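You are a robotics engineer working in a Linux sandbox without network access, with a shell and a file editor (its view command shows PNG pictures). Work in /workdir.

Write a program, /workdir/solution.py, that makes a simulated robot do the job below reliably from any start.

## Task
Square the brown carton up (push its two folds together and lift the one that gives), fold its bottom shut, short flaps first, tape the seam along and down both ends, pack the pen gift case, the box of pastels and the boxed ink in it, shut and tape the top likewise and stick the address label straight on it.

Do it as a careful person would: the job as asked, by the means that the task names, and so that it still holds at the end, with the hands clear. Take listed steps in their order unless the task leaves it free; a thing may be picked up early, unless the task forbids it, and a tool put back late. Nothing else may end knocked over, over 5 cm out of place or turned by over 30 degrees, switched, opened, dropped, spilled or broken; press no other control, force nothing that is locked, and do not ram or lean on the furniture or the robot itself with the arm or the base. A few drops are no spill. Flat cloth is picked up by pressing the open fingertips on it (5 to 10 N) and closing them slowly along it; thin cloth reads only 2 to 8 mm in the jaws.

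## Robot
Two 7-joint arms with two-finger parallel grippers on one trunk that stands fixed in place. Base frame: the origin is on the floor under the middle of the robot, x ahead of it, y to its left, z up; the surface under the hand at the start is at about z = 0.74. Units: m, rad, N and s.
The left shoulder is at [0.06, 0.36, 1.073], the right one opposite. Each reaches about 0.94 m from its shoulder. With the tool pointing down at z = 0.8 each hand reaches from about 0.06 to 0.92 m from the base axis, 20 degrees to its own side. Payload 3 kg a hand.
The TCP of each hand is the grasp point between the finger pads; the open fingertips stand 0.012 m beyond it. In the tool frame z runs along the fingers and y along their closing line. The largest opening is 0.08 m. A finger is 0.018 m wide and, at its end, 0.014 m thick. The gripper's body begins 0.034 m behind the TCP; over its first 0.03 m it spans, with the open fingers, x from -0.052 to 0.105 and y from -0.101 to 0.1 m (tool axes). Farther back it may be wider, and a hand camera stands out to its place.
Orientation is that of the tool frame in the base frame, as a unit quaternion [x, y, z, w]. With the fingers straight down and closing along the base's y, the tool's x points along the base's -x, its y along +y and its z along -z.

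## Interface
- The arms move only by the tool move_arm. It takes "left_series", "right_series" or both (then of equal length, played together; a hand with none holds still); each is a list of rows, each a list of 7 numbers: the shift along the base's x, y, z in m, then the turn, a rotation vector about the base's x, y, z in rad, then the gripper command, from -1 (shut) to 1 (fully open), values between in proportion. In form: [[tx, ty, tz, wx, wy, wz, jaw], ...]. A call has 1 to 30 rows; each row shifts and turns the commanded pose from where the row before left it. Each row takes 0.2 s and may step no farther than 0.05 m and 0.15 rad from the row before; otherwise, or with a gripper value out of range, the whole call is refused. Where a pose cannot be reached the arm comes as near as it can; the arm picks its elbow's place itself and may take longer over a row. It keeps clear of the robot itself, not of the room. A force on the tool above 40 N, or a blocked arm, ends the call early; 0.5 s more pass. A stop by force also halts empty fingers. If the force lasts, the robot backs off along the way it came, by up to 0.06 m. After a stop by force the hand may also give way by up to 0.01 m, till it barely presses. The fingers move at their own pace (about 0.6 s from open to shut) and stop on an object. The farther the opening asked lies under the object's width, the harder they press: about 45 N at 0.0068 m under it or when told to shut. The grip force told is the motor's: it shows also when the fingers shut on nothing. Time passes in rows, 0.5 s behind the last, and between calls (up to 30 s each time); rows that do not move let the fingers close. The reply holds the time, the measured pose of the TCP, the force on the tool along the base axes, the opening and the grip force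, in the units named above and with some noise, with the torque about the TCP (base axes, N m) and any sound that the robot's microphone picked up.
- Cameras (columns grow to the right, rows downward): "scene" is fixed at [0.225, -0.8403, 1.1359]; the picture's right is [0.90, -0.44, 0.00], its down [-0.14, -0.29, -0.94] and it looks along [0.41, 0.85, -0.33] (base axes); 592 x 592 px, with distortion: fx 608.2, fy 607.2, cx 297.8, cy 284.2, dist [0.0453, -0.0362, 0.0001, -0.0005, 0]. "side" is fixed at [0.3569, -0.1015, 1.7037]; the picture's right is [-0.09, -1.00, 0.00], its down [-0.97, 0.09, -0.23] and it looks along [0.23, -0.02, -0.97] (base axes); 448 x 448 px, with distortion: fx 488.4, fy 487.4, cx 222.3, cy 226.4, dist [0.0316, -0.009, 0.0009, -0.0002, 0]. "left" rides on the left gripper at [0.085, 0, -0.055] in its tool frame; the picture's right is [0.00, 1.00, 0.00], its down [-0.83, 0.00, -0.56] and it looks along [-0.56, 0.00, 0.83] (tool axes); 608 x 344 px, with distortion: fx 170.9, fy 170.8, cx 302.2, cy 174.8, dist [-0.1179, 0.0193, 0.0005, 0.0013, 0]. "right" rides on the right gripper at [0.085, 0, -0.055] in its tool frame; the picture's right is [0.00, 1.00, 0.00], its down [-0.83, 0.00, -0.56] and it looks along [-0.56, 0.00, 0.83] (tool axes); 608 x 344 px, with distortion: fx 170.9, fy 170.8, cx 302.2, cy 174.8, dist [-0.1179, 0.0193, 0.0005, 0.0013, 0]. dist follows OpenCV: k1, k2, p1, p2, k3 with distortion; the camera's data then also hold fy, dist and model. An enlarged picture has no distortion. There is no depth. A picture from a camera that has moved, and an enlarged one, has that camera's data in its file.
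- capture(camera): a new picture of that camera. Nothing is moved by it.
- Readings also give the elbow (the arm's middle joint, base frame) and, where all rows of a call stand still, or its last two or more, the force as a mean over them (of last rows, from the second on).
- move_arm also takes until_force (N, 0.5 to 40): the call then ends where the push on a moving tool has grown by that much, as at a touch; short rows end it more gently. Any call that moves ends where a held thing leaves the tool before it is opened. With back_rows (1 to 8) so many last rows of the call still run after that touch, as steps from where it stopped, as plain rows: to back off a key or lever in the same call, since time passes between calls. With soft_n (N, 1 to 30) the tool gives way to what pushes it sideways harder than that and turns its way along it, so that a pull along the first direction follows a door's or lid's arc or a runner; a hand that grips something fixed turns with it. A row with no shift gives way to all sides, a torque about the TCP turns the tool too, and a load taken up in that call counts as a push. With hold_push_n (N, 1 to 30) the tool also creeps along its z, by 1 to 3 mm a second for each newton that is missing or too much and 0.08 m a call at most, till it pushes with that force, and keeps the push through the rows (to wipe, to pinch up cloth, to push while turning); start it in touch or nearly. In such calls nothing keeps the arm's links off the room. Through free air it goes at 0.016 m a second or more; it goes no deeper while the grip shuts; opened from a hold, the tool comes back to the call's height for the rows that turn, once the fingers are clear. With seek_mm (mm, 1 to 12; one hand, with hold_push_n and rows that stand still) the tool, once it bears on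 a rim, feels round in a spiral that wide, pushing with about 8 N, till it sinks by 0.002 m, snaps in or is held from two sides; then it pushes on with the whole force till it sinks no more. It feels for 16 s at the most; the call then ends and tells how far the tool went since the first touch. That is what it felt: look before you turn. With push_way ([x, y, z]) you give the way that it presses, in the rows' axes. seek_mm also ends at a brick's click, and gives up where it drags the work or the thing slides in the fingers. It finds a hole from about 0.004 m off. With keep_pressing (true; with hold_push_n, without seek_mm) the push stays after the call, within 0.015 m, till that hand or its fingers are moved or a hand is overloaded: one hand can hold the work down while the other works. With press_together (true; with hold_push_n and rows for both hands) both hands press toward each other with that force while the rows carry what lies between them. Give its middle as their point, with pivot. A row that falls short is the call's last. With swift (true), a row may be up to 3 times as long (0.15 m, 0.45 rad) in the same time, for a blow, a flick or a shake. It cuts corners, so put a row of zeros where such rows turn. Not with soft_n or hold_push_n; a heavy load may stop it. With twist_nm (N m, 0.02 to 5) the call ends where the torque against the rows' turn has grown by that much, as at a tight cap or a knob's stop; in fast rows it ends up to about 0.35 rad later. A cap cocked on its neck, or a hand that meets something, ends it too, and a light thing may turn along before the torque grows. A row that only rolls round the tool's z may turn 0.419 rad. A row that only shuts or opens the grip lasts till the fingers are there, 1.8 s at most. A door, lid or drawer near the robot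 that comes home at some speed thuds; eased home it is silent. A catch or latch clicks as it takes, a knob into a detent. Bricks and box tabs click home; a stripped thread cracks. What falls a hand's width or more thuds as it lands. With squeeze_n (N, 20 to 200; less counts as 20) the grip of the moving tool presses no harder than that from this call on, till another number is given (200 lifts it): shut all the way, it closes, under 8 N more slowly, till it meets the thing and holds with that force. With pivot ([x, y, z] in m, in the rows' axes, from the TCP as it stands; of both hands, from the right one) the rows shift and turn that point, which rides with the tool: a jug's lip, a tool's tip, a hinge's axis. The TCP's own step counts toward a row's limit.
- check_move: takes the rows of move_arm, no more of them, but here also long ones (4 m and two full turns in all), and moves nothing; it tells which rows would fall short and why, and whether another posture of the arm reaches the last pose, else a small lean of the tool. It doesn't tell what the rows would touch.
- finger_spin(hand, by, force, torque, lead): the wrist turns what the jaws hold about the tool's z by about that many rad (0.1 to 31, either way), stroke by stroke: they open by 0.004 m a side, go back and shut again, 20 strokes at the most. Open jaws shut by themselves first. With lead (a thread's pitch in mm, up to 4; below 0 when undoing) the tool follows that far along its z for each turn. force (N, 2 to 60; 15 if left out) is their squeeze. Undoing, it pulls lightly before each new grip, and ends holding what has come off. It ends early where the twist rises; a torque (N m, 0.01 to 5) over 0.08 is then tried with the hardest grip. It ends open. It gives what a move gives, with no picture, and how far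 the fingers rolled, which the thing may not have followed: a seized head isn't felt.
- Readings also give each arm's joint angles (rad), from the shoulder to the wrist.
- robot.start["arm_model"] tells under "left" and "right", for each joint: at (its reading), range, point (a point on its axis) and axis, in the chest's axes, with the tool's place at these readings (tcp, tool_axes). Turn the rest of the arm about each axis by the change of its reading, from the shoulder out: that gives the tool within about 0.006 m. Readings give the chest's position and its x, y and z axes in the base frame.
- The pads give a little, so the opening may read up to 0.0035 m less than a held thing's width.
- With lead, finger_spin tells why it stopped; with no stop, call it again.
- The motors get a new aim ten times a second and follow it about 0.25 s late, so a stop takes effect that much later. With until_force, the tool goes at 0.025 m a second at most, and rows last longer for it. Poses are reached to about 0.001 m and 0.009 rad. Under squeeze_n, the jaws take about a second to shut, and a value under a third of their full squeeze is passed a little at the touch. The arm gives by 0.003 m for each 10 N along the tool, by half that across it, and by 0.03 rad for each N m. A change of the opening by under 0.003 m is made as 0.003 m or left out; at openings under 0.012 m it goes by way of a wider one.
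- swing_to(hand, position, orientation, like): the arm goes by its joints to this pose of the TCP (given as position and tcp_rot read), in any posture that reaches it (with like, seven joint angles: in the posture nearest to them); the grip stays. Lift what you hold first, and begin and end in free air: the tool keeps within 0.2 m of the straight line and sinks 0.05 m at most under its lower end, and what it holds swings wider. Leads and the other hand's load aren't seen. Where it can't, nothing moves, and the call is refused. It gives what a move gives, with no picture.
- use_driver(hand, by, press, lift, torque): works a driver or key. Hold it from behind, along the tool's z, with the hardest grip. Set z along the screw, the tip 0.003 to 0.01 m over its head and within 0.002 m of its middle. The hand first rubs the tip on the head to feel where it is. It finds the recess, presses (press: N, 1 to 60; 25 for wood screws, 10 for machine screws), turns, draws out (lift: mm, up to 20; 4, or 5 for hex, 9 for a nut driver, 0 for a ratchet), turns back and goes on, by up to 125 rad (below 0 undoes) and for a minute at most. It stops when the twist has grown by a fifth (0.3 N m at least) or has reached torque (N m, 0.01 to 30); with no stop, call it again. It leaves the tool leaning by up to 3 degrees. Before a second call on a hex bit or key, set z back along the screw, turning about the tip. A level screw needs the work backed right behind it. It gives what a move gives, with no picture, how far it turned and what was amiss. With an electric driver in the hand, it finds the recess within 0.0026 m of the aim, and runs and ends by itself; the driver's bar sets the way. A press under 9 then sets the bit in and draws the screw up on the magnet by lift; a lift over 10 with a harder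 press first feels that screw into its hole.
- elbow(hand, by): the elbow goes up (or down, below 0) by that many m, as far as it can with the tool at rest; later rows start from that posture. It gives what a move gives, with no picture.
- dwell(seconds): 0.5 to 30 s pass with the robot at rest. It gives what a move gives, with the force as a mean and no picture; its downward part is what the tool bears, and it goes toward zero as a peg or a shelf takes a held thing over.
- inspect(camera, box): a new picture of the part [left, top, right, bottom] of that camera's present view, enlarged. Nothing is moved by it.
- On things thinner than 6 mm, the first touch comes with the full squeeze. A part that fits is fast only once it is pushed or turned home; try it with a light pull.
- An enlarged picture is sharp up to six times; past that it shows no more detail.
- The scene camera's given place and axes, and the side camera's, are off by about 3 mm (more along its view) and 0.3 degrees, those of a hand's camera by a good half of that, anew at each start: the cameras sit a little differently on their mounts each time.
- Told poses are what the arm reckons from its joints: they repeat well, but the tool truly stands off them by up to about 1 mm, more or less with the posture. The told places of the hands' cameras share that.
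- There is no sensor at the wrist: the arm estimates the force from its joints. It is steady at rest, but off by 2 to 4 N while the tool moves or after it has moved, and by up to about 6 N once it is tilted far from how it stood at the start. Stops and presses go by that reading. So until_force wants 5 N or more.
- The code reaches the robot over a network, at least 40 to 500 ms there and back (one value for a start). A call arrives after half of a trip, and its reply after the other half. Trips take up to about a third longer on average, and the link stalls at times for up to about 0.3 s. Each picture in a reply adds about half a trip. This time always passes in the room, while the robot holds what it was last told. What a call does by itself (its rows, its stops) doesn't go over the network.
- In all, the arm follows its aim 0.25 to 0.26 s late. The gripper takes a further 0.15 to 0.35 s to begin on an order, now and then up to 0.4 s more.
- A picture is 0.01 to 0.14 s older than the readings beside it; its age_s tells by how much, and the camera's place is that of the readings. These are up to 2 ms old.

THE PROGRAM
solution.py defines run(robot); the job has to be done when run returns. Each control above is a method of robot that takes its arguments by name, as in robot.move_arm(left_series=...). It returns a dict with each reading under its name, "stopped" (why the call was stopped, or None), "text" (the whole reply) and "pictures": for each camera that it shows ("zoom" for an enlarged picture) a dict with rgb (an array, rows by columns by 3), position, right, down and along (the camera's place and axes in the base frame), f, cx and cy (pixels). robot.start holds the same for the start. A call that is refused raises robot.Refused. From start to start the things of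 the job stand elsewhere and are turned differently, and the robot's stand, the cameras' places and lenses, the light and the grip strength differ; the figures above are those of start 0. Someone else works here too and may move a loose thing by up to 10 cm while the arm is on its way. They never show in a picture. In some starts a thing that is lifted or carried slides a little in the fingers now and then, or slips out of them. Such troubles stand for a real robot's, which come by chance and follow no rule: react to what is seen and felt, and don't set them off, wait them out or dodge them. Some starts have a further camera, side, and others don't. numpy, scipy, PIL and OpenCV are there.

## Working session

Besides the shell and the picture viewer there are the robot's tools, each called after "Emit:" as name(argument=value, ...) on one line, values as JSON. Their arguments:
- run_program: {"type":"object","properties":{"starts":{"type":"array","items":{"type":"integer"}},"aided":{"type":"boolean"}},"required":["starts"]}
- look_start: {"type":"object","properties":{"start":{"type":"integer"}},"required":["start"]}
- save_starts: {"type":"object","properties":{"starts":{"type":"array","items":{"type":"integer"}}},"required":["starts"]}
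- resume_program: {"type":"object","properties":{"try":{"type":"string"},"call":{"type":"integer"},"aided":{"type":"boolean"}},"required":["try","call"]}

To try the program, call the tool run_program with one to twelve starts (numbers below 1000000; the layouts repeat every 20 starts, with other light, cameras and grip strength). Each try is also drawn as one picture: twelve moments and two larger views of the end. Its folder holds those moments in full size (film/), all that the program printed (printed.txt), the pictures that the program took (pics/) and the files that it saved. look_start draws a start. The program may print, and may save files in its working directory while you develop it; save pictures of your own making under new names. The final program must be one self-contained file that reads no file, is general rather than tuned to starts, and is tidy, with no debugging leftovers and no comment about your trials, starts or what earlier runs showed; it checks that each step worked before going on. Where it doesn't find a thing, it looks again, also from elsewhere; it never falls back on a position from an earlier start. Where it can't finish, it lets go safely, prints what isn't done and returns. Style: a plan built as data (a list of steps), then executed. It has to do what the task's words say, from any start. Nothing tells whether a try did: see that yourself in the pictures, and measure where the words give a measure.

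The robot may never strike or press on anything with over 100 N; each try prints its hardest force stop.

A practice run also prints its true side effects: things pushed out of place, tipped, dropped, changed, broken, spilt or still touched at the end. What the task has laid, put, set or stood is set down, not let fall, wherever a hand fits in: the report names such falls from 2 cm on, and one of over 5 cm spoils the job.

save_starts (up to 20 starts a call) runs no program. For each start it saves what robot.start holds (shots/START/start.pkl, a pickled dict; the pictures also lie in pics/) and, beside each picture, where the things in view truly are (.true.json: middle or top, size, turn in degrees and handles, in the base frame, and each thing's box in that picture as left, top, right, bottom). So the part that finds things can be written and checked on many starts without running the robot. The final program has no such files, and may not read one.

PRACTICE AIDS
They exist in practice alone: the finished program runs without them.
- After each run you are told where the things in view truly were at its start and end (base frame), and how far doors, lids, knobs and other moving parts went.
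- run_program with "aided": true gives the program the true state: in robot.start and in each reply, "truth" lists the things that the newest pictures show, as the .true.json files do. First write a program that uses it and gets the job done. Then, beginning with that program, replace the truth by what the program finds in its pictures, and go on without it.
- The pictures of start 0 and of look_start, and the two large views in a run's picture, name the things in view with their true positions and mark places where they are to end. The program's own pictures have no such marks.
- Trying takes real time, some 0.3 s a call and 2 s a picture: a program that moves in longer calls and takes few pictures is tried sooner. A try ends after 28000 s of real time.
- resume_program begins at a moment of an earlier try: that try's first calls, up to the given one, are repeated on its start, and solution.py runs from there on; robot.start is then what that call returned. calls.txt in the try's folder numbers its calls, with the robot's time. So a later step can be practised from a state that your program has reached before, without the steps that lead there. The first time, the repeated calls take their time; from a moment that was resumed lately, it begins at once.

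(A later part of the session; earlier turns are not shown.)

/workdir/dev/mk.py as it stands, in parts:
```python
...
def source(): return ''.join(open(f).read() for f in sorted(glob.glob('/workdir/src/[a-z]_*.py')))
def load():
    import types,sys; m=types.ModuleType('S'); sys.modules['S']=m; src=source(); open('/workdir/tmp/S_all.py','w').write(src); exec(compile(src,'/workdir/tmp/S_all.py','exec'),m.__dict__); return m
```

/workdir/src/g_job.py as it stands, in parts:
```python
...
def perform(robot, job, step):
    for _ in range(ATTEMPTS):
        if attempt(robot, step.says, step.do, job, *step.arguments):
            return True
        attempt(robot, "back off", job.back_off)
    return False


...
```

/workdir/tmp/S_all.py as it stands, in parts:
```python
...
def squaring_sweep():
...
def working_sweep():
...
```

```bash
cd /workdir && cat dev/st.py | head -120; cat dev/see; cat dev/tile.py; cat dev/lay.py; nproc; free -g
```

```text
from lib import *
from scipy.optimize import least_squares
TZ=0.74; TB=0.0032
class Box:
    def __init__(s,M,R,th): s.M=M; s.R=R; s.th=th; s.a,s.b,s.c=R.T
    def __repr__(s): return f"M{s.M.round(3)} a{s.a.round(2)} b{s.b.round(2)} th{s.th:.1f}"
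def boxfit(b):
    T={n:t for n,t in b.truth.items() if n in b.fresh}
    def model(x,R0):
        R=Rot.from_rotvec(x[3:6]).as_matrix()@R0; th=x[6]; e=V(np.cos(th),np.sin(th),0); n=V(np.sin(th),-np.cos(th),0); r=[]
        W={'front':(-0.07*e,-Y),'back':(0.07*e,Y),'left':(-0.105*X,-n),'right':(0.105*X,n)}
        for w,(p,o) in W.items():
            k='brown carton' if w=='front' else w+' wall'
            if k in T: r+=list(x[:3]+R@(p+o*0.0016)-T[k]['centre'])
            if k in T and 'now' in T[k]: r.append(0.1*(th-rad(T[k]['now'] if w!='back' else 180-T[k]['now'])))
            for end,sg in(('top',-1),('bottom',1)):
                k=f'{w} {end} flap'
                if k in T:
                    f=rad(T[k]['now']); h=0.048 if w in('front','back') else 0.0445
                    r+=list(x[:3]+R@(p+o*0.0016+Z*sg*h)-T[k]['pivot'])
                    r+=list(0.5*(x[:3]+R@(p+o*0.0016+Z*sg*h+0.035*(Z*sg*np.cos(f)-o*np.sin(f)))-T[k]['centre']))
        return np.array(r+[1e-6*x[6]]*7)
    best=None
    for R0 in Rot.create_group('O').as_matrix():
        o=least_squares(model,[.5,-.3,.8,0,0,0,1.5],args=(R0,),max_nfev=30)
        if 0<o.x[6]<3.14 and(best is None or o.cost<best[0]): best=(o.cost,o.x,R0)
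        if best and best[0]<2e-5: break
    c,x,R0=best; B=Box(x[:3],Rot.from_rotvec(x[3:6]).as_matrix()@R0,deg(x[6])); b.p('   box',B,f'{c:.0e}'); return B
def at(p,R,q,w=None): return (np.asarray(p)-R@V(*q),R,w)
def flat(b):
    c=b.truth['brown carton']; a=rad(c['yaw']); u=V(np.cos(a),np.sin(a),0); A=V(*c['centre'])-0.105*u; A[2]=TZ; return A,u,np.cross(Z,u)
def drag(b,A1,yaw):
    A,u,v=flat(b); u1=V(np.cos(rad(yaw)),np.sin(rad(yaw)),0)
    P=A+0.175*u; P1=V(A1[0],A1[1],TZ)+0.175*u1; R=tool(-Z,-v); R1=tool(-Z,-np.cross(Z,u1))
    b.go(right=[(P+0.12*Z,R,0.08),(P+0.03*Z,)],tag='over')
    b.go(right=(P+0.01*Z,),v=0.004,until_force=7,tag='touch'); z=b.cmd['right'][0][2]-0.001
    P[2]=P1[2]=z
    b.go(right=[(P,),((P+P1)/2,Rot.from_matrix([R,R1]).mean().as_matrix())],v=0.006,w=0.04,tag='drag'); b.carton()
    b.go(right=(P1,R1),v=0.006,w=0.04,tag='drag')
    b.go(right=(P1+0.1*Z,),tag='up'); b.carton()
def snap_open(b):
    A,u,v=flat(b)
    RL=rv(v,-9)@tool(-Z,-u); RR=rv(v,-10)@tool(-Z,u); tip=(0,0,0.012)
    pL=at(A-0.016*u+0.004*Z,RL,tip)[0]; pR=at(A+0.366*u+0.0035*Z,RR,tip)[0]
    b.go(left=(pL+V(0,0,.12),RL,0.05),right=(pR+V(0,0,.12),RR,0.05))
    b.go(left=(pL+0.002*Z,),right=(pR,),v=0.02)
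    b.go(left=(pL-0.01*Z,),v=0.002,until_force=6)
    b.go(left=(b.cmd['left'][0]+0.014*u,),right=(pR-0.014*u,),v=0.003,tag='in')
    p0=b.cmd['right'][0].copy(); arc=lambda th:p0+0.14*((np.cos(rad(th))-1)*u+(np.sin(rad(th))-np.sin(rad(2)))*Z)
    b.go(right=(arc(12),),v=0.002,tag='up'); b.carton()
    b.go(left=(b.cmd['left'][0]-0.005*u,),right=(arc(12)+0.005*u,),v=0.003,tag='ease'); b.carton()
    b.go(right=[(arc(t)+0.005*u,) for t in(18,24,30,35)],v=0.008,tag='arc'); b.carton()
    b.go(right=[(arc(t)+0.009*u,) for t in(28,22,15)]+[(arc(15)+0.03*u,)],v=0.008,tag='rel'); b.carton()
def overbend(b,thmax=147):
    A,u,v=flat(b); th0=11
    q=(-0.0105,0,-0.018); lean=lambda t:np.interp(t,[40,85],[10,35]); RR=lambda l:rv(v,-l)@tool(-Z,u)
    Cf=lambda uA,th:A+(uA+0.21+0.14*np.cos(rad(th)))*u+(2*TB+0.14*np.sin(rad(th)))*Z
    def corner(uA,th,du=0,dz=0): return at(Cf(uA,th)+du*u+dz*Z,RR(lean(th)),q)
    b.go(right=[corner(0,th0,0.02,0.01),corner(0,th0,0.008)],v=0.01,tag='seat')
    b.go(right=corner(0,th0,-0.02),v=0.003,until_force=7,tag='seat'); b.carton()
    d=(b.cmd['right'][0]-corner(0,th0)[0])@u; b.p('d',d); A=A+d*u
    pL,RL=b.cmd['left']; LQ=(-0.008,0,0.009); tipL=pL+RL@V(*LQ)
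    b.go(right=corner(0,th0,-0.006),v=0.003,tag='load')
    sh=lambda t:np.interp(t,[44,64],[0,0.11])
    left=lambda t:at(tipL+sh(t)*u+np.interp(t,[32,44,60,76],[0,0.003,0.004,0.012])*Z,rv(v,-np.interp(t,[44,60,76],[9,14,34]))@tool(-Z,-u),LQ)
    for ths in((15,20,26,32),(38,44,50),(56,60,64,70),(76,81,86)):
        b.go(right=[corner(sh(t),t,-0.005) for t in ths],left=[left(t) for t in ths],v=0.01,tag=f'to{ths[-1]}'); b.carton()
    u0=sh(86); KQ=(-0.052,0,-0.05)
    k=b.cmd['right'][0]+b.cmd['right'][1]@V(*KQ)-Cf(u0,86); b.p('k',k@u,k[2])
    def cube(th,dz): return at(Cf(u0,th)+(k@u+0.003)*u+dz*Z,RR(np.interp(th,[104,135],[35,56])),KQ)
    b.go(right=cube(86,-0.005),v=0.003,tag='press'); b.carton()
    b.go(left=[(b.cmd['left'][0]-0.015*u+0.01*Z,),(b.cmd['left'][0]-0.04*u+0.12*Z,),(b.cmd['left'][0]-0.2*u+0.2*Z,)],v=0.02,tag='left off'); b.show('',['right']); b.carton()
    for ths in((92,98,104),(110,116,122)):
        b.go(right=[cube(t,np.interp(t,[97,115],[-0.005,-0.001])) for t in ths],v=0.008,w=0.06,tag=f'to{ths[-1]}'); b.carton()
    stop(b,u)
def stop(b,u,hold=0):
    e=lambda t:0.14*(np.cos(rad(t))*u+np.sin(rad(t))*Z)
    p=b.cmd['right'][0]-e(125)
    b.go(right=[(p+e(t),) for t in(130,135,140,145)],v=0.003,until_force=10,tag='stop'); b.carton()
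    if hold: b.wait(hold)
    p=b.cmd['right'][0]-e(135); b.p('cube z',(b.cmd['right'][0]+b.cmd['right'][1]@V(-0.052,0,-0.05))[2]-TZ-2*TB-0.099)
    for ths in((130,124,118),(112,106,100),(95,90)):
        b.go(right=[(p+e(t)-0.001*Z,) for t in ths],v=0.008,tag=f'back{ths[-1]}'); b.carton()
    b.go(right=(b.cmd['right'][0]+0.01*Z,),v=0.003,tag='lift'); b.carton()
    b.go(right=[(b.cmd['right'][0]+0.02*Z+0.01*u,),(b.cmd['right'][0]+0.08*Z+0.1*u,tool(-Z,u))],v=0.02,tag='off'); b.carton()
TQ=(-0.0075,0,0.0105)
def wallpose(P,n,d,t=40,w=0.05):
    R=tool(-(n*np.cos(rad(t))+d*np.sin(rad(t))),n*np.sin(rad(t))-d*np.cos(rad(t))); return at(P,R,TQ,w)
def gauge(b):
    B=boxfit(b); u=B.a*np.sign(-B.a[1]); M=B.M.copy(); M[2]=TZ
    if abs(B.th-90)>20: raise Abort
    def P(g,up=0): return dict(left=wallpose(M-(0.1082+g)*u+(0.13+up)*Z,-u,Z,45),right=wallpose(M+(0.1082+g)*u+(0.045+up)*Z,u,Z,45))
    b.go(**P(0.05,0.12),tag='gauge'); b.go(**P(0.025),v=0.012); b.go(**P(0.0),v=0.003,tag='gauged'); b.carton()
    b.go(**P(0.02),v=0.01); b.go(**P(0.04,0.08)); b.carton()
def flip(b,phi,off,sgn=-1,pre=0.005,to=None):
    """quarter turn about the long axis; sgn -1: the near side goes up"""
    B=boxfit(b); u=B.a*np.sign(-B.a[1]); u[2]=0; u/=np.linalg.norm(u); v=np.cross(Z,u); M=B.M
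    half=lambda w:max(abs(w@B.b)*0.0732,0)+(0.118 if w@B.c<0 or not b.shut else 0.052)*abs(w@B.c)
    d0=rv(u,-sgn*phi)@Z
    def P(g,ang=0,M1=M):
        Q=rv(u,sgn*ang); return {h:wallpose(M1+Q@(off[0]*v+off[1]*Z)+s*(0.1082+g)*u,s*u,Q@d0) for h,s in(('left',-1),('right',1))}
    b.go(**P(0.03,0,M+0.08*Z),tag='near'); b.go(**P(0.012),v=0.01)
    b.go(**P(-0.01),v=0.002,until_force=6,tag='clamp')
    g=np.mean([(b.cmd[h][0]-P(0)[h][0])@u*s for h,s in(('left',-1),('right',1))]); b.p('g',g); g-=pre
    b.go(**P(g),v=0.002,tag='hold'); b.carton()
    b.snap('clamp',at=M+0.05*Z,size=0.6)
    def lift(ang):
        Q=rv(u,sgn*ang); dn=Q.T@(-Z); return V(M[0],M[1],TZ+half(dn))
    b.go(**P(g,0,M+0.02*Z),v=0.005,tag='lift'); boxfit(b)
    if to is not None:
        M=V(to[0],to[1],M[2]); b.go(**P(g,0,M+0.02*Z),v=0.01,tag='shift'); boxfit(b)
    for a0 in(0,30,60):
        ways=[P(g,a,lift(a)+0.015*Z) for a in np.arange(5,31,5)+a0]
        b.go(left=[x['left'] for x in ways],right=[x['right'] for x in ways],v=0.02,w=0.11,tag='turn'); B1=boxfit(b)
        if abs(B1.M[2]-lift(a0+30)[2]-0.015)>0.02: raise Abort
    b.go(**P(g,90,lift(90)+0.0005*Z),v=0.004,tag='down'); b.carton()
    b.snap('down',at=M+0.05*Z,size=0.6)
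    b.go(**P(0.02,90,lift(90)),v=0.005,tag='open'); b.go(**P(0.05,90,lift(90)+0.1*Z),tag='up'); b.carton(); boxfit(b)

def guard(f):
#!/bin/bash
# see [cols] [scale] [run]
R=${3:-$(ls -d /workdir/runs/* | tail -1)}
echo $R; cut -c1-260 $R/log.txt; grep -A12 Traceback $R/printed.txt
ls $R/s[0-9]*.png >/dev/null 2>&1 && python3 /workdir/dev/tile.py /workdir/tmp/v.png ${1:-$(ls $R/s[0-9]*.png | wc -l | awk '{print ($1>4)?4:$1}')} ${2:-0.75} $R/s[0-9]*.png
import sys, numpy as np, cv2
from PIL import Image
def tile(files,out,cols=2,sc=1.0,label=True):
    ims=[]
    for f in files:
        im=np.array(Image.open(f).convert('RGB'))
        if sc!=1: im=cv2.resize(im,None,fx=sc,fy=sc,interpolation=cv2.INTER_AREA if sc<1 else cv2.INTER_CUBIC)
        if label: cv2.putText(im,f.split('/')[-1][:-4],(4,16),0,0.5,(255,255,0),1)
        ims.append(im)
    h=max(i.shape[0] for i in ims); w=max(i.shape[1] for i in ims)
    rows=(len(ims)+cols-1)//cols
    M=np.zeros((rows*h,cols*w,3),np.uint8)
    for k,im in enumerate(ims):
        M[k//cols*h:k//cols*h+im.shape[0],k%cols*w:k%cols*w+im.shape[1]]=im
    Image.fromarray(M).save(out)
if __name__=='__main__':
    tile(sys.argv[4:],sys.argv[1],int(sys.argv[2]),float(sys.argv[3]))
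import json,glob,numpy as np,cv2,sys
sys.path.insert(0,'/workdir/dev')
from ortho import load,project
def things(s):
    T={}
    for f in glob.glob(f'/workdir/shots/{s}/pics/*.true.json'):
        for t in json.load(open(f))['things']: T[t['name']]=t
    return T
if __name__=='__main__':
    tiles=[]
    res=0.004
    xs=np.arange(1.1,0.15,-res); ys=np.arange(0.55,-0.95,-res)
    Xg,Yg=np.meshgrid(xs,ys,indexing='ij'); P=np.stack([Xg,Yg,0*Xg+0.74],-1)
    for s in range(20):
        im=np.zeros(P.shape,'u1'); best=np.zeros(P.shape[:2])-9
        for n in('left','right'):
            c=load(f'/workdir/shots/{s}/pics/000_{n}.png'); uv,z=project(c,P); d=P-c['position']; r=np.hypot(d@c['right'],d@c['down'])/z
            ok=(z>0)&(r<2.3)&(uv[...,0]>0)&(uv[...,0]<607)&(uv[...,1]>0)&(uv[...,1]<343); sc=np.where(ok,-np.linalg.norm(d,axis=-1),-9)
            w=cv2.remap(c['rgb'],uv[...,0].astype('f4'),uv[...,1].astype('f4'),cv2.INTER_LINEAR); m=sc>best; im[m]=w[m]; best[m]=sc[m]
        im=np.ascontiguousarray(im)
        px=lambda p:(int((0.55-p[1])/res),int((1.1-p[0])/res))
        for x in(0.3,0.5,0.7,0.9):
            for y in(-0.8,-0.6,-0.4,-0.2,0,0.2,0.4): cv2.circle(im,px((x,y)),2 if (x,y)!=(0.5,0) else 4,(255,255,0),-1)
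        cv2.putText(im,str(s),(3,15),0,0.6,(255,255,255),2)
        tiles.append(im)
    out=np.vstack([np.hstack(tiles[i:i+4]) for i in range(0,20,4)]); cv2.imwrite('/workdir/tmp/v.png',out[...,::-1]); print(out.shape)
2
               total        used        free      shared  buff/cache   available
Mem:               3           0           3           0           0           3
Swap:              0           0           0
```

```bash
cd /workdir && cat dev/lib.py; ls runs/093_start15 runs/093_start15/pics | head -40; head -5 runs/093_start15/calls.txt; python -c "
import json,glob
f=sorted(glob.glob('runs/093_start15/pics/*.json'))
print(f[:5])
"; ls shots | head -30; ls shots/15
```

```text
import numpy as np, json, time, cv2
from PIL import Image
from scipy.spatial.transform import Rotation as Rot
from ortho import project, ortho
np.set_printoptions(precision=4,suppress=True,linewidth=200)
rad=np.radians; deg=np.degrees
X,Y,Z=np.eye(3)
def rv(axis,a): return Rot.from_rotvec(np.asarray(axis,float)/np.linalg.norm(axis)*rad(a)).as_matrix()
DOWN=np.diag([-1.,1,-1])
def tool(z,x):
    z=np.asarray(z,float); z=z/np.linalg.norm(z); x=np.asarray(x,float); x=x-z*(x@z); x/=np.linalg.norm(x)
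    return np.stack([x,np.cross(z,x),z],1)
def down(yaw): return rv(Z,yaw)@DOWN
def V(*a): return np.array(a,float)
def jaw(w): return float(np.clip(w/0.04-1,-1,1))
class Abort(Exception): pass
class Bot:
    def __init__(s,robot):
        s.r=robot; s.log=open('log.txt','w'); s.n=0; s.last=robot.start; s.truth={}
        s.note(robot.start)
        if 'left_position' not in robot.start: s.note(robot.dwell(seconds=0.5))
        s.cmd={h:s.pose(h) for h in ('left','right')}
        s.w={h:(s.last[h+'_opening'] if s.last[h+'_grasp_force']<5 else 0.0) for h in ('left','right')}
    def p(s,*a): print(*a,file=s.log,flush=True)
    def note(s,r):
        if 'left_position' in r: s.last=r
        s.fresh=set()
        for t in r.get('truth') or []: s.truth[t['name'].replace('brown carton ','')]=t; s.fresh.add(t['name'].replace('brown carton ',''))
        return r
    def pose(s,h): return np.array(s.last[h+'_position']), Rot.from_quat(s.last[h+'_tcp_rot']).as_matrix()
    def force(s,h): return np.array(s.last[h+'_contact_force'])
    def go(s,left=None,right=None,v=0.03,w=0.12,tag='',sync=False,**kw):
        """left/right: list of (p,R,width); None keeps the value"""
        ways={h:(x if isinstance(x,list) else [x]) for h,x in (('left',left),('right',right)) if x is not None}
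        for h in ways:
            if sync: s.cmd[h]=s.pose(h)
        cur={h:s.cmd[h]+(s.w[h],) for h in ways}; rows={h:[] for h in ways}; poses={h:[] for h in ways}
        for i in range(max(len(x) for x in ways.values())):
            seg={}; n=1
            for h,x in ways.items():
                g=x[min(i,len(x)-1)]; g=tuple(g)+(None,)*(3-len(g)); g=tuple(c if a is None else a for a,c in zip(g,cur[h]))
                d=np.asarray(g[0])-cur[h][0]; a=Rot.from_matrix(g[1]@cur[h][1].T).as_rotvec()
                n=max(n,int(np.ceil(np.linalg.norm(d)/v-1e-6)),int(np.ceil(np.linalg.norm(a)/w-1e-6))); seg[h]=(d,a,g)
            for h,(d,a,g) in seg.items():
                for k in range(1,n+1):
                    rows[h].append([*map(float,d/n),*map(float,a/n),jaw(g[2])])
                    poses[h].append((cur[h][0]+d*k/n,Rot.from_rotvec(a*k/n).as_matrix()@cur[h][1],g[2]))
                cur[h]=(np.asarray(g[0],float),g[1],g[2])
        N=len(next(iter(rows.values())))
        for i in range(0,N,30):
            r=s.note(s.r.move_arm(**{h+'_series':x[i:i+30] for h,x in rows.items()},**kw))
            for h in ways:
                g=poses[h][min(i+29,N-1)]; s.cmd[h]=g[:2]; s.w[h]=g[2]
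            if r['stopped'] or 'hold_push_n' in kw or 'soft_n' in kw:
                for h in ways: s.cmd[h]=s.pose(h)
            if r['stopped']: break
        s.show(tag,ways)
        if r['stopped'] and 'limit' in r['stopped']: raise Abort
        return r
    def show(s,tag,hands=('left','right')):
        r=s.last; o=f"[{r['time_s']:.0f}] {tag}"
        for h in hands:
            p,R=s.pose(h); e=p-s.cmd[h][0]; ea=deg(Rot.from_matrix(R@s.cmd[h][1].T).magnitude())
            I=lambda a:','.join(str(int(round(x))) for x in a); o+=f" |{h[0].upper()} {I(p*1000)} e{I(e*1000)} {ea:.0f}d F{I(s.force(h))}"+(f" o{r[h+'_opening']*1000:.1f}/{r[h+'_grasp_force']:.0f}" if r[h+'_grasp_force']>4 else '')
        if r['stopped']: o+=' STOP '+str(r['stopped']).replace('the force on the tool','F').replace('stopped in ','')[:48]
        for k in r:
            if 'sound' in k or 'hear' in k: o+=f' {k}:{r[k]}'
        s.p(o)
    def grip(s,h,w,n=4,**kw):
        r=s.note(s.r.move_arm(**{h+'_series':[[0,0,0,0,0,0,jaw(w)]]*n},**kw)); s.w[h]=w; s.show('grip',[h]); return r
    def wait(s,t=0.5): s.note(s.r.dwell(seconds=t))
    def snap(s,name,cam='scene',at=None,size=0.5):
        if at is None:
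            r=s.note(s.r.capture(camera=cam)); p=r['pictures'][cam]
        else:
            c=s.cam(cam); uv,z=project(c,at); h=size*c['f']/z/2; H,W=c['rgb'].shape[:2]; h=min(h,min(H,W)/2-1)
            u=np.clip(uv[0],h,W-h); v=np.clip(uv[1],h,H-h)
            r=s.note(s.r.inspect(camera=cam,box=[int(u-h),int(v-h),int(u+h),int(v+h)])); p=r['pictures']['zoom']
        s.n+=1; f=f's{s.n:02d}_{name}'; Image.fromarray(p['rgb']).save(f+'.png')
        json.dump({k:(v.tolist() if hasattr(v,'tolist') else v) for k,v in p.items() if k!='rgb'},open(f+'.json','w'))
        return p
    def cam(s,cam):
        if not hasattr(s,'cams'): s.cams=dict(s.r.start.get('pictures') or {})
        if cam not in s.cams or cam in('left','right'): s.cams[cam]=s.note(s.r.capture(camera=cam))['pictures'][cam]
        return s.cams[cam]
    def carton(s,tag=''):
        T=s.truth; c=T.get('brown carton'); o=f'   carton {tag}: '
        if c: o+=f"{c['centre']} yaw {c['yaw']} tilt {c['tilt']}{'' if 'brown carton' in s.fresh else '(old)'} |"
        for n in sorted(T):
            if 'now' in T[n] and n in s.fresh and (abs(T[n]['now'])>1.5 or 'wall' in n) and n not in('back wall',): o+=' '+''.join(w[0] for w in n.split()).upper()+f"={T[n]['now']:.0f}"
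        s.p(o)
def Gf(gx,gy): gx=np.array(gx,float); gy=np.array(gy,float); return np.stack([gx,gy,np.cross(gx,gy)],1)
ROLLER=V(0.234,-0.039,0)
def gun_true(b):
    g=b.truth['blue tape gun']; return V(*g['handles'][0]), g
runs/093_start15:
calls.txt
film
film.png
log.txt
pics
printed.txt
s01_over.json
s01_over.png
s02_tip.json
s02_tip.png
s03_half.json
s03_half.png
s04_low.json
s04_low.png
s05_open.json
s05_open.png
s06_away.json
s06_away.png
s07_more.json
s07_more.png
s08_gone.json
s08_gone.png
solution.py

runs/093_start15/pics:
571_scene.json
571_scene.png
572_right.json
572_right.png
575_zoom.json
575_zoom.png
577_zoom.json
577_zoom.png
579_zoom.json
579_zoom.png
581_zoom.json
581_zoom.png
583_zoom.json
583_zoom.png
1 3.1 s move_arm
2 4.7 s move_arm
3 6.8 s move_arm
4 8.6 s move_arm
5 10.3 s move_arm
['runs/093_start15/pics/571_scene.json', 'runs/093_start15/pics/572_right.json', 'runs/093_start15/pics/575_zoom.json', 'runs/093_start15/pics/577_zoom.json', 'runs/093_start15/pics/579_zoom.json']
0
1
10
11
12
13
14
15
16
17
18
19
2
3
4
5
6
7
8
9
pics
start.pkl
```

```bash
cd /workdir && cat > dev/hook.py <<'EOF'


# ================================================================ DEV HOOK
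import pickle as _pk, sys as _sys, time as _time, traceback as _tb
_G = globals()


class _P(_pk.Pickler):
    def persistent_id(self, o):
        if isinstance(o, _Rec): return 'robot'
        if isinstance(o, type) and _G.get(o.__name__) is o: return o.__name__
        return None


class _Rec:
    def __init__(s, robot, n):
        s.r, s.start, s.Refused, s.n, s.out = robot, robot.start, robot.Refused, n, open('calls.pkl', 'wb')
        s.ev('start', {k: v for k, v in robot.start.items() if k not in ('pictures', 'arm_model')})
        s.job = None
    def ev(s, kind, data):
        _pk.dump((kind, s.n, data), s.out); s.out.flush()
    def __getattr__(s, name):
        def f(**kw):
            fr, chain = _sys._getframe(1), []
            while fr:
                if fr.f_code.co_name not in ('call', 'attempt', 'perform', 'run', '<lambda>', '<listcomp>', 'wrapped') and fr.f_globals is _G: chain.append((fr.f_code.co_name, fr.f_lineno))
                fr = fr.f_back
            cpu = _time.process_time()
            try:
                r = getattr(s.r, name)(**kw)
            except s.Refused as e:
                s.ev('refused', (name, chain, str(e))); raise
            s.n += 1
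            s.ev('call', dict(name=name, chain=chain, kw=kw, cpu=cpu, r={k: v for k, v in r.items() if k not in ('pictures',)}))
            return r
        return f


def _plain(o):
    if isinstance(o, tuple): return [_plain(x) for x in o]
    if isinstance(o, np.ndarray): return o.tolist()
    return o


def run(robot):
    rec = _Rec(robot, 0)
    job, first = Job(rec), 0
    if RESUME:
        class U(_pk.Unpickler):
            def persistent_load(self, k): return rec if k == 'robot' else _G[k]
        first, rec.n, old = U(open(RESUME, 'rb')).load()
        for a, b in ((job.body, old.body), (job.eyes, old.eyes)): a.__dict__.update({k: v for k, v in b.__dict__.items() if k != 'body'})
        job.__dict__.update({k: v for k, v in old.__dict__.items() if k not in ('body', 'eyes')})
    def spy(cls, name):
        f = getattr(cls, name)
        def wrapped(self, *a, **k):
            r = f(self, *a, **k)
            rec.ev(name, dict(args=[_plain(x) for x in a if not callable(x)], result=_plain(r) if name != 'clearing' else [(n, _plain(tuple(w)), h.hand, h.pinch) for n, w, h in r], carton=_plain(job.carton)))
            return r
        setattr(cls, name, wrapped)
    for cls, name in ((Job, 'observe'), (Job, 'find'), (Job, 'hover'), (Job, 'feel'), (Eyes, 'search'), (Room, 'clearing'), (Room, 'working_spot'), (Room, 'squaring_spot')):
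        if name == 'working_spot' or name == 'squaring_spot':
            f = getattr(cls, name)
            def g(self, *a, f=f, name=name):
                r = f(self, *a); rec.ev(name, dict(args=[], result=_plain(r))); return r
            setattr(cls, name, g)
        elif hasattr(cls, name): spy(cls, name)
    global attempt
    _attempt = attempt
    def attempt(robot, says, action, *arguments):
        try:
            action(*arguments)
        except (Trouble, robot.Refused) as trouble:
            rec.ev('trouble', (says, str(trouble)))
            print(f'{says}: {str(trouble)[:90]}')
            if SNAP: rec.capture(camera='scene')
            if STOP_AT_TROUBLE and 'left the tool' not in str(trouble): raise SystemExit
            return False
        return True
    try:
        for index, step in list(enumerate(PLAN))[first:LAST + 1]:
            last, job.eyes.last = job.eyes.last, None
            _P(open(f'state{index:02d}.pkl', 'wb')).dump((index, rec.n, job))
            job.eyes.last = last
            rec.ev('step', (index, step.says))
            if not perform(rec, job, step):
                attempt(rec, 'let go', job.let_go)
                print('Not done:', step.says)
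                return
            if SNAP > 1: rec.capture(camera='scene')
        index += 1
        job.eyes.last = None
        _P(open(f'state{index:02d}.pkl', 'wb')).dump((index, rec.n, job))
        rec.ev('step', (index, 'end'))
        print('Done.')
    except SystemExit:
        print('stopped')
EOF
cat > dev/go <<'EOF'
#!/usr/bin/env python3
# go [plain] | go [from=RUN:STEP] [last=N] [stop=1] [snap=1]
import sys,glob,pickle
sys.path.insert(0,'/workdir/dev'); import mk
o=dict(a.split('=') if '=' in a else (a,1) for a in sys.argv[1:])
src=mk.source()
if 'plain' not in o:
    res=None
    if 'from' in o:
        r,s=o['from'].split(':'); d=glob.glob(f'/workdir/runs/{r}*')[0]; res=f'{d}/state{int(s):02d}.pkl'
        f=open(d+'/calls.pkl','rb')
        while True:
            k,n,x=pickle.load(f)
            if k=='step' and x[0]==int(s): print('resume',d.split('/')[-1],'call',n,x); break
    src+=open('/workdir/dev/hook.py').read()+f"\nRESUME={res!r}; LAST={int(o.get('last',99))}; STOP_AT_TROUBLE={int(o.get('stop',0))}; SNAP={int(o.get('snap',0))}\n"
compile(src,'solution.py','exec'); open('/workdir/solution.py','w').write(src)
EOF
chmod +x dev/go; python -c "
import sys; sys.path.insert(0,'dev'); import mk,time
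t=time.time(); S=mk.load(); print(time.time()-t); print(len(S.PLAN))
a=S.squaring_sweep(); b=S.working_sweep(); print(time.time()-t, len(a.balls), len(b.balls))
"; python -m pyflakes tmp/S_all.py 2>&1 | head; dev/go stop=1 snap=1
```

```text
0.5836329460144043
25
0.6092169284820557 2346 4811
python3.13: No module named pyflakes
```

Emit:
run_program(starts=[15], aided=true)

```text
start 15: the program ran to its end; ended at 186 s after 94 calls; force stops 1, the hardest at 40 N; side effects: parcel back is still touched; parcel left is still touched; parcel right is still touched; picture: runs/095_start15/film.png
truly, at the start (base frame, m): brown carton middle [0.477, -0.254, 0.742], turned -92.0 degrees; pen gift case middle [0.391, 0.054, 0.753], turned -81.0 degrees; brown carton inside top [0.435, -0.253, 0.813], turned -92.0 degrees; box of pastels middle [0.493, 0.088, 0.752], turned -50.0 degrees; boxed ink middle [0.499, -0.033, 0.766], turned 167.0 degrees; address label middle [0.676, 0.021, 0.815], turned -76.0 degrees; brown carton back top flap middle [0.555, -0.398, 0.751], turned to 0.0 degrees (shut 90.0, open 0.0); brown carton right top flap middle [0.55, -0.432, 0.744], turned to -0.0 degrees (shut 90.0, open 0.0); brown carton back wall middle [0.471, -0.394, 0.751], turned to 178.0 degrees (shut 90.0, open 0.0); brown carton right wall middle [0.47, -0.429, 0.744], turned to 2.0 degrees (shut 90.0, open 0.0); blue tape gun middle [0.609, -0.6, 0.769], turned 2.0 degrees; label feeder middle [0.702, 0.027, 0.777], turned -76.0 degrees; brown carton back bottom flap middle [0.388, -0.391, 0.751], turned to 0.0 degrees (shut 90.0, open 0.0); brown carton right bottom flap middle [0.39, -0.426, 0.744], turned to -0.0 degrees (shut 90.0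, open 0.0); brown carton front top flap middle [0.561, -0.258, 0.742], turned to 0.0 degrees (shut 90.0, open 0.0); carton leaflet middle [0.791, -0.285, 0.873], turned -90.0 degrees
truly, at the end (base frame, m): brown carton middle [0.464, -0.334, 0.742], turned -92.0 degrees; pen gift case middle [0.391, 0.054, 0.753], turned -81.0 degrees; brown carton inside top [0.422, -0.333, 0.813], turned -92.0 degrees; box of pastels middle [0.494, 0.106, 0.752], turned -52.0 degrees; boxed ink middle [0.519, -0.013, 0.766], turned 167.0 degrees; address label middle [0.676, 0.021, 0.815], turned -76.0 degrees; brown carton left wall middle [0.467, -0.231, 0.814], turned to 87.4 degrees (shut 90.0, open 0.0); brown carton right wall middle [0.46, -0.444, 0.814], turned to 87.4 degrees (shut 90.0, open 0.0); brown carton left top flap middle [0.547, -0.233, 0.814], turned to 0.0 degrees (shut 90.0, open 0.0); brown carton left bottom flap middle [0.387, -0.228, 0.814], turned to 0.0 degrees (shut 90.0, open 0.0); brown carton right top flap middle [0.54, -0.447, 0.813], turned to -0.0 degrees (shut 90.0, open 0.0); brown carton right bottom flap middle [0.381, -0.442, 0.813], turned to -0.0 degrees (shut 90.0, open 0.0); brown carton back wall middle [0.464, -0.34, 0.885], turned to 92.6 degrees (shut 90.0, open 0.0); brown carton back top flap middle [0.547, -0.343, 0.885], turned to 0.0 degrees (shut 90.0, open 0.0); brown carton front top flap middle [0.548, -0.337, 0.742], turned to 0.1 degrees (shut 90.0, open 0.0); brown carton back bottom flap middle [0.38, -0.338, 0.885], turned to 0.0 degrees (shut 90.0, open 0.0)
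truly, parts that move: brown carton back top flap turns from 90 (shut) to 0 (open) degrees: 0 at the start, 0 to 0 on the way, 0 at the end; brown carton right top flap turns from 90 (shut) to 0 (open) degrees: -0 at the start, -0 to -0 on the way, -0 at the end; brown carton back wall turns from 90 (shut) to 0 (open) degrees: 178 at the start, 88.2 to 178 on the way, 92.6 at the end; brown carton right wall turns from 90 (shut) to 0 (open) degrees: 2 at the start, 2 to 91.8 on the way, 87.4 at the end; brown carton back bottom flap turns from 90 (shut) to 0 (open) degrees: 0 at the start, 0 to 0 on the way, 0 at the end; brown carton right bottom flap turns from 90 (shut) to 0 (open) degrees: -0 at the start, -0 to -0 on the way, -0 at the end; brown carton front top flap turns from 90 (shut) to 0 (open) degrees: 0 at the start, 0 to 0.1 on the way, 0.1 at the end; brown carton front bottom flap turns from 90 (shut) to 0 (open) degrees: 0 at the start, 0 to 0.1 on the way, 0.1 at the end
square the carton up: stopped in row 2 (right hand): the force on the tool passed its limit at 40 N (the reading
stopped
```

```bash
cd /workdir && cat > dev/lg.py <<'EOF'
#!/usr/bin/env python3
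# lg RUN [first_call [last_call]] [-e: events only]
import sys,glob,pickle,numpy as np
from scipy.spatial.transform import Rotation as Rot
def rundir(r): return sorted(glob.glob(f'/workdir/runs/{r}*'))
def events(d):
    f=open(d+'/calls.pkl','rb'); out=[]
    while True:
        try: out.append(pickle.load(f))
        except Exception: return out
I=lambda a:','.join(str(int(round(x))) for x in a)
def short(o):
    if isinstance(o,(list,tuple)): return '('+','.join(short(x) for x in o)+')'
    if isinstance(o,(float,np.floating)): return f'{o:.3f}'.replace('0.','.',1) if abs(o)<1.5 else f'{o:.1f}'
    return str(o)
def truth_of(r): return {t['name'].replace('brown carton ',''):t for t in r.get('truth') or []}
def carton_line(T):
    o=''
    c=T.get('brown carton')
    if c: o+=f"C{I(np.array(c['centre'])*1000)} y{c['yaw']:.0f} t{c['tilt']:.0f}"
    for n in sorted(T):
        if 'now' in T[n] and (abs(T[n]['now'])>1.5 or 'wall' in n) and n not in('back wall','left wall'): o+=' '+''.join(w[0] for w in n.split()).upper()+f"={T[n]['now']:.0f}"
    return o
def call_line(n,x,tr=True):
    r=x['r']; ch=[c for c in x['chain'] if c[0] not in('move','shift','lower','grip','roll','view','look','search','wait')]
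    o=f"{n} [{r.get('time_s',0):.0f}] "+'<'.join(f'{a}:{b}' if i==0 else a for i,(a,b) in enumerate(ch[:2]))
    if x['name']!='move_arm': o+=' '+x['name']
    if 'left_position' in r:
        for h in('left','right'):
            rows=x['kw'].get(h+'_series')
            if (rows and (np.abs(np.array(rows)[:,:6]).max()>1e-6 or len(x['kw'])>2 or x['chain'][1][0]=='grip')) or np.linalg.norm(r[h+'_contact_force'])>6 or x['kw'].get('hand')==h:
                o+=f" |{h[0].upper()} {I(np.array(r[h+'_position'])*1000)} F{I(r[h+'_contact_force'])}"+(f" o{r[h+'_opening']*1000:.1f}/{r[h+'_grasp_force']:.0f}" if r[h+'_grasp_force']>4 else '')
    if r.get('stopped'): o+=' STOP '+str(r['stopped']).replace('the force on the tool','F').replace('stopped in ','')[:44]
    if r.get('heard'): o+=f" heard {str(r['heard'])[:40]}"
    if tr: o+='  '+carton_line(truth_of(r))
    return o
if __name__=='__main__':
    a=[x for x in sys.argv[1:] if x[0]!='-']; lo=int(a[1]) if len(a)>1 else 0; hi=int(a[2]) if len(a)>2 else 9999
    for d in rundir(a[0]):
        print('==',d); t=0; last=''
        for k,n,x in events(d):
            if k=='call': t=x['r'].get('time_s',t)
            if not lo<=n<=hi: continue
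            if k=='call':
                if '-e' not in sys.argv and x['name']!='capture':
                    l=call_line(n,x,False); c=carton_line(truth_of(x['r'])) if '-t' in sys.argv else ''
                    print(l+('  '+c if c!=last else '')); last=c
            elif k in('step','trouble','refused'): print('##',n,f'[{t:.0f}]',k,str(x)[:200])
            elif k=='observe': print('  ',n,'observe',x['result'],short(x['carton'][0]),short(x['carton'][2:]))
            elif k in('find','hover','feel','clearing','working_spot','squaring_spot'): print('  ',n,k,x['args'][0] if k in('find','hover') else '',short(x['result']) if k!='clearing' else [(n_,short(w[0]),short(w[-1]),h,p) for n_,w,h,p in x['result']])
EOF
chmod +x dev/lg.py; dev/lg.py 095 -t
```

```text
== /workdir/runs/095_start15
## 0 [0] step (0, 'look over the table')
1 [1] rise:485<travel |L 479,76,1080 F0,0,0  C477,-254,742 y-92 t0 RW=2
2 [3] travel:504<survey |L 420,80,1080 F0,2,-1 |R 420,-420,1080 F-1,0,-2
5 [7] travel:504<<genexpr> |L 426,-126,1080 F-1,3,-2 |R 425,-525,1081 F-1,1,-2   RW=2
8 [14] travel:504<<genexpr> |L 525,-125,1079 F0,0,-1 |R 525,-526,1080 F-2,0,-1
## 10 [14] step (1, 'make room')
   10 working_spot  (.465,-.240,215)
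   10 squaring_spot  (.465,-.110,-90)
   10 clearing  [('tape gun', '(.518,-.620,2.5)', '(.518,-.680,2.5)', 'right', True), ('pastels', '(.495,.088,127.8)', '(.495,.108,127.8)', 'left', False), ('ink', '(.500,-.032,72.3)', '(.520,-.012,72.3)', 'left', True)]
11 [24] travel:504<find |L 419,251,1080 F0,2,-2 |R 487,-618,999 F0,1,-1
   12 find tape gun ((.517,-.621,2.9),None)
13 [26] travel:504<travel_alone |L 420,250,1080 F0,2,-1 |R 578,-617,1000 F-1,0,-2
14 [28] hover:1133<make_room |R 578,-618,849 F0,0,-1
   15 hover tape gun (.517,-.622,2.9)
16 [29] slide:1166<make_room |R 577,-620,814 F-1,1,-1
17 [32] slide:1168<make_room |R 577,-619,769 F-1,1,0
18 [36] slide:1169<make_room |R 577,-619,769 F-1,1,0 o22.1/21
19 [40] slide:1175<make_room |R 578,-678,768 F-1,1,-1 o22.1/20
20 [43] slide:1177<make_room |L 420,250,1080 F0,1,-2 |R 578,-678,769 F-1,1,0
21 [44] slide:1178<make_room |R 578,-677,829 F-2,2,-1
22 [46] rise:485<travel |R 578,-677,1000 F-2,2,-2
23 [48] travel:504<find |L 420,250,1080 F0,0,-1 |R 487,-678,1000 F-1,1,-1
   24 find tape gun ((.519,-.681,3.5),None)
25 [51] travel:504<find |L 394,88,1000 F1,1,-2 |R 421,-560,1080 F0,1,-1
   26 find pastels ((.496,.088,131.8),(.092,.052,.024))
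27 [54] travel:504<travel_alone |L 494,89,1000 F0,1,-1 |R 420,-560,1080 F0,1,-1  C477,-254,742 y-92 t0 RW=2
28 [55] hover:1133<make_room |L 495,88,856 F-1,0,0
   29 hover pastels (.493,.089,130.2)
30 [57] slide:1166<make_room |L 494,89,820 F-1,1,0
31 [59] slide:1171<make_room |L 494,89,784 F0,1,0
32 [61] slide:1172<make_room |L 493,89,776 F0,2,-1 STOP row 5 (left hand): F changed by as much as w
33 [62] slide:1173<make_room |L 494,88,776 F0,2,1
34 [64] slide:1175<make_room |L 495,108,776 F0,-2,2
35 [65] slide:1178<make_room |L 495,108,835 F0,0,-2
36 [67] rise:485<travel |L 494,108,1000 F1,2,-2
37 [69] travel:504<find |L 394,108,1000 F0,1,0 |R 420,-560,1080 F0,1,-1
   38 find pastels ((.496,.108,128.8),(.092,.052,.024))
39 [72] travel:504<find |L 400,-32,1000 F0,2,-1 |R 419,-561,1080 F-1,1,-1
   40 find ink ((.502,-.033,260.0),(.048,.048,.052))
41 [76] travel:504<travel_alone |L 500,-32,999 F-1,2,-2 |R 420,-560,1080 F-2,1,-1   RW=2
42 [78] hover:1133<make_room |L 499,-33,872 F-1,0,-2
   43 hover ink (.500,-.032,72.3)
44 [80] slide:1166<make_room |L 500,-33,838 F0,0,-1  C477,-254,742 y-92 t0 RW=2
45 [82] slide:1168<make_room |L 499,-32,792 F0,1,-1
46 [86] slide:1169<make_room |L 499,-32,792 F0,1,-1 o48.4/19
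47 [88] slide:1175<make_room |L 519,-12,792 F0,1,-1 o48.4/19
48 [90] slide:1177<make_room |L 519,-12,792 F0,2,-1 |R 420,-560,1080 F-1,0,-2
49 [91] slide:1178<make_room |L 520,-12,852 F0,1,-1
50 [93] rise:485<travel |L 520,-12,1000 F1,0,-2
51 [97] travel:504<find |L 420,-13,1000 F1,1,-1 |R 420,-560,1080 F0,1,-2
   52 find ink ((.522,-.013,258.9),(.048,.048,.052))
## 52 [97] step (2, 'square the carton up')
53 [99] rise:485<travel |L 420,-12,1080 F0,0,-2   RW=2
54 [102] travel:504<find |L 416,-165,1080 F0,2,-2 |R 415,-485,1081 F0,0,-1
   56 find flat carton ((.474,-.324,267.8),None)
57 [106] travel:504<travel_alone |L 419,251,1079 F0,1,-2 |R 474,-325,1079 F0,2,-2
58 [109] slide:1166<place_flat |R 474,-326,804 F-1,2,-1
59 [111] slide:1171<place_flat |R 475,-326,767 F-1,1,-1
60 [112] slide:1172<place_flat |R 474,-326,764 F0,1,-2 STOP row 3 (right hand): F changed by as much as 
61 [114] slide:1173<place_flat |R 474,-326,764 F-1,1,0
62 [116] slide:1175<place_flat |R 465,-286,764 F0,0,2
63 [117] slide:1178<place_flat |R 464,-286,824 F0,1,-1
64 [120] rise:485<travel |R 464,-286,1079 F0,1,-4
65 [123] travel:504<find |L 405,-125,1080 F0,2,-1 |R 405,-444,1079 F0,2,-2
   67 find flat carton ((.471,-.303,267.0),None)
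68 [128] travel:504<travel_alone |L 420,251,1081 F0,2,-3 |R 471,-304,1080 F0,1,0
69 [130] slide:1166<place_flat |R 471,-304,805 F-1,0,-1
70 [132] slide:1171<place_flat |R 472,-304,769 F-1,1,-1
71 [134] slide:1172<place_flat |R 472,-304,764 F0,1,-1 STOP row 3 (right hand): F changed by as much as 
72 [135] slide:1173<place_flat |R 472,-304,764 F-1,1,2
73 [138] slide:1175<place_flat |R 465,-286,764 F0,-2,2
74 [139] slide:1178<place_flat |R 465,-285,823 F0,0,-2
75 [141] rise:485<travel |R 465,-286,1080 F-1,0,-2
76 [146] travel:504<find |L 404,-124,1080 F0,2,-3 |R 405,-445,1081 F-1,1,-1
   78 find flat carton ((.467,-.292,267.9),None)
79 [151] travel:504<lift_fold |L 474,-100,1079 F0,1,-2 |R 459,-482,1080 F0,1,-1
80 [154] lift_fold:1210<square_up |L 474,-100,790 F0,2,-2 |R 458,-481,791 F-1,1,-1
81 [156] lift_fold:1211<square_up |L 474,-100,757 F0,1,0 |R 459,-482,754 F0,0,-2
82 [158] lift_fold:1212<square_up |L 473,-101,754 F-1,2,-1 STOP row 5 (left hand): F changed by as much as w
83 [160] lift_fold:1214<square_up |L 476,-106,754 F-2,22,5 |R 460,-474,756 F-1,-20,-1
84 [163] lift_fold:1220<square_up |L 476,-106,754 F-1,21,3 |R 460,-471,781 F0,-19,1   RW=13
85 [164] lift_fold:1221<square_up |L 475,-106,754 F1,9,0 |R 460,-471,780 F0,-7,-1
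86 [169] lift_fold:1222<square_up |R 459,-492,787 F0,1,-1   RW=10
87 [171] raise_walls:1228<square_up |R 460,-486,758 F0,1,-1
88 [173] raise_walls:1229<square_up |R 460,-478,758 F-1,0,-2 STOP row 5 (right hand): F changed by as much as 
89 [174] raise_walls:1233<square_up |L 475,-104,754 F-2,7,0 |R 461,-475,758 F-1,-7,0   RW=11
90 [181] raise_walls:1234<square_up |L 470,-215,760 F0,3,-6 |R 461,-479,876 F0,-1,7   RW=85
91 [183] raise_walls:1234<square_up |L 470,-213,760 F1,8,-5 |R 461,-463,881 F-2,-4,8   RW=92
92 [184] raise_walls:1236<square_up |L 470,-213,760 F1,7,-6 |R 462,-464,878 F-3,-3,27   RW=90
93 [185] raise_walls:1238<square_up |L 471,-211,762 F-1,3,-2 STOP row 2 (right hand): F passed its limit at 40   RW=87
## 93 [185] trouble ('square the carton up', 'stopped in row 2 (right hand): the force on the tool passed its limit at 40 N (the readings are from after the stop); the commanded pose is now the measured one')
```

View /workdir/runs/095_start15/film.png

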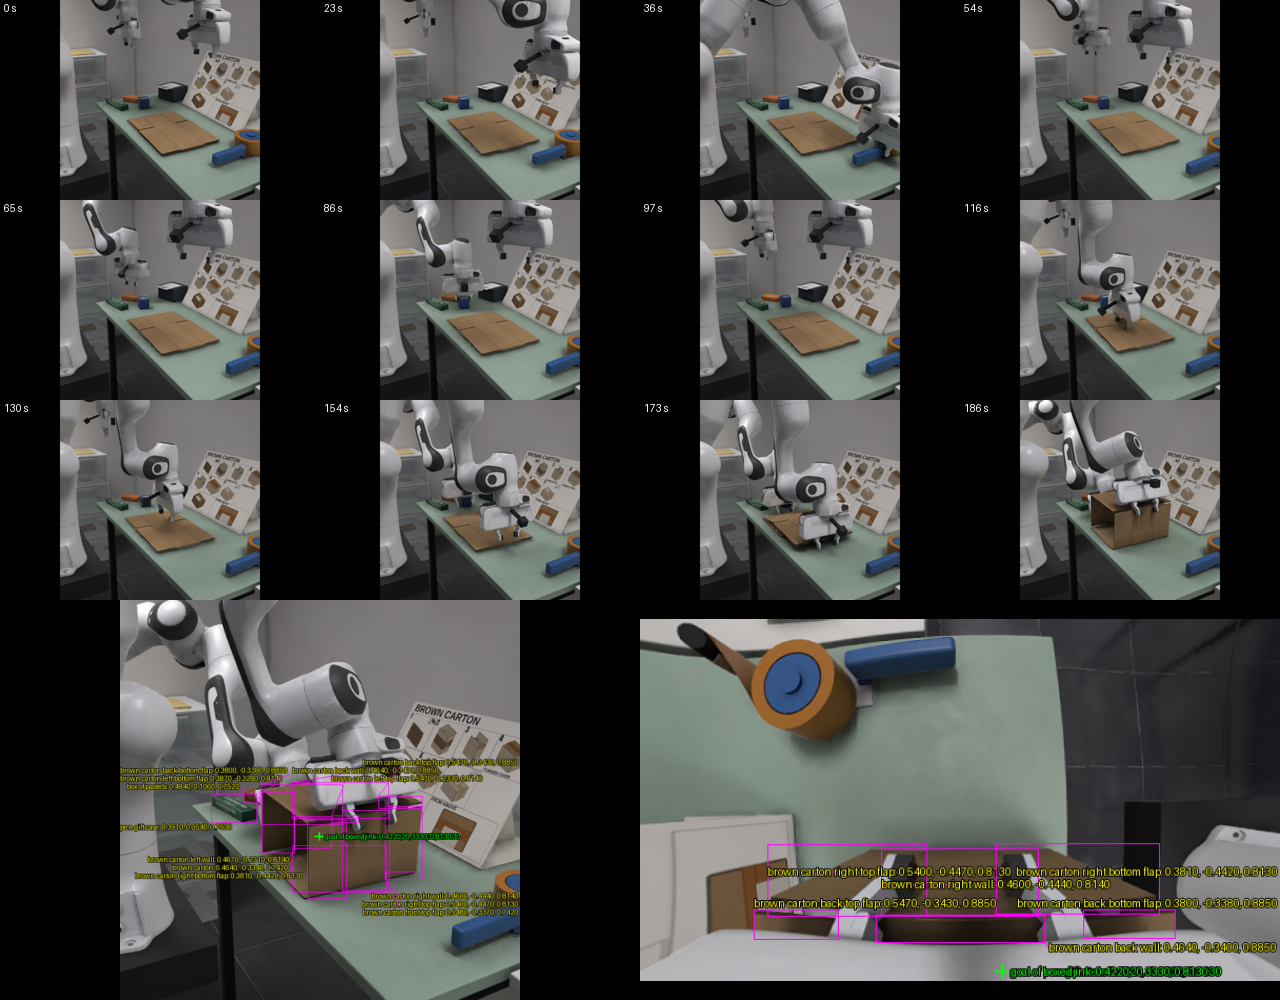

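```bash
cd /workdir && grep -l " press " runs/0*/log.txt | tail -4; f=$(grep -l " press " runs/0*/log.txt | tail -1); cut -c1-170 $f | head -70
```

```text
runs/045_start15/log.txt
runs/055_start15/log.txt
runs/061_start15/log.txt
runs/085_start15/log.txt
[769] touch |L 471,-226,855 e0,0,0 0d F-1,2,5 |R 693,-148,956 e0,0,0 0d F1,2,-7 o22.1/42 STOP row 5 (left hand): F changed by as much as was a
a -0.13070252866228443
[771] press |L 471,-226,853 e0,-1,10 0d F-1,4,21 |R 688,-147,957 e0,1,0 0d F1,2,-6 o22.1/42
[772] up |L 471,-226,853 e0,-1,10 0d F-1,5,22 |R 688,-147,977 e0,1,1 0d F1,3,-8 o22.1/42
[774] up |L 471,-226,853 e0,-1,10 0d F-1,5,21 |R 688,-147,1002 e0,1,0 0d F1,2,-9 o22.1/42
[779] corner |L 471,-226,853 e0,-1,10 0d F-1,5,22 |R 650,-161,1032 e0,0,1 0d F2,2,-8 o22.1/41
[781] down |L 471,-226,853 e0,0,0 0d F0,1,1 |R 651,-160,1022 e0,0,0 0d F2,2,-4 o22.1/42 STOP row 8 (right hand): F changed by as much as was  heard:rip
z 0.012761196499194938
[783] top |L 471,-226,853 e0,-1,10 0d F-3,4,19 |R 632,-168,1025 e0,0,2 0d F2,4,-2 o22.1/42
   carton : [0.484, -0.144, 0.79] yaw 20.0 tilt 90 | BBF=90 BTF=90 FBF=90 FTF=90 LTF=90 LW=88 RTF=90
[787] left off |L 420,-83,930 e0,1,-1 0d F1,1,-2 |R 632,-168,1025 e0,0,2 0d F2,3,-1 o22.1/42
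   carton : [0.484, -0.144, 0.79] yaw 20.0 tilt 90 | BBF=90 BTF=90 FBF=90 FTF=90 LTF=90 LW=88 RTF=90
[791] seam |R 529,-204,1029 e0,0,1 0d F3,3,1 o22.1/42 heard:rip, rip, rip
[796] seam |R 398,-250,1027 e0,0,0 0d F1,1,-1 o22.1/42 heard:rip, rip, rip
   q [ 0.94  0.24 -0.03  2.16 -0.19  0.71  1.4 ] [-1.16  0.11  0.9   2.51  1.01  1.82  0.17]
[799] lean |R 313,-280,987 e0,1,0 1d F2,3,-5 o21.9/42 heard:rip
   q [ 0.94  0.24 -0.03  2.16 -0.2   0.71  1.4 ] [-1.22  0.03  0.82  2.7   0.87  1.83 -0.56]
   carton : [0.484, -0.144, 0.79] yaw 20.0 tilt 90 | BBF=90 BTF=90 FBF=90 FTF=90 LTF=90 LW=88 RTF=90
[803] left on |L 547,-197,860 e-1,0,-2 0d F1,1,-1 |R 313,-280,987 e0,1,0 1d F2,3,-3 o21.9/42
[805] hold |L 548,-198,852 e-1,0,11 1d F-7,9,19 |R 313,-279,987 e-1,1,1 1d F2,3,-4 o21.9/42
104 5 50 T-2 Z3 L3 o21.9 
108 5 50 T-3 Z4 L4 o21.9 
111 5 50 T-2 Z4 L3 o21.9 
113.5 4.5 51 T-2 Z6 L3 o21.9 
115.5 3 53 T2 Z7 L3 o21.9 
117 1 55 T1 Z1 L2 o22.1 
117.5 -2 57 T3 Z8 L2 o22.1 
116.5 -5 60 T8 Z13 L-1 o22.1 
115 -8 63 T17 Z20 L-3 o22.1 
114 -12 65 T18 Z21 L-7 o22.2 
114 -17 68 T22 Z20 L-9 o22.5 
114 -26 68 T27 Z22 L-12 o23.4 
114 -35 68 T24 Z20 L-14 o24.4 
ABORT 
```

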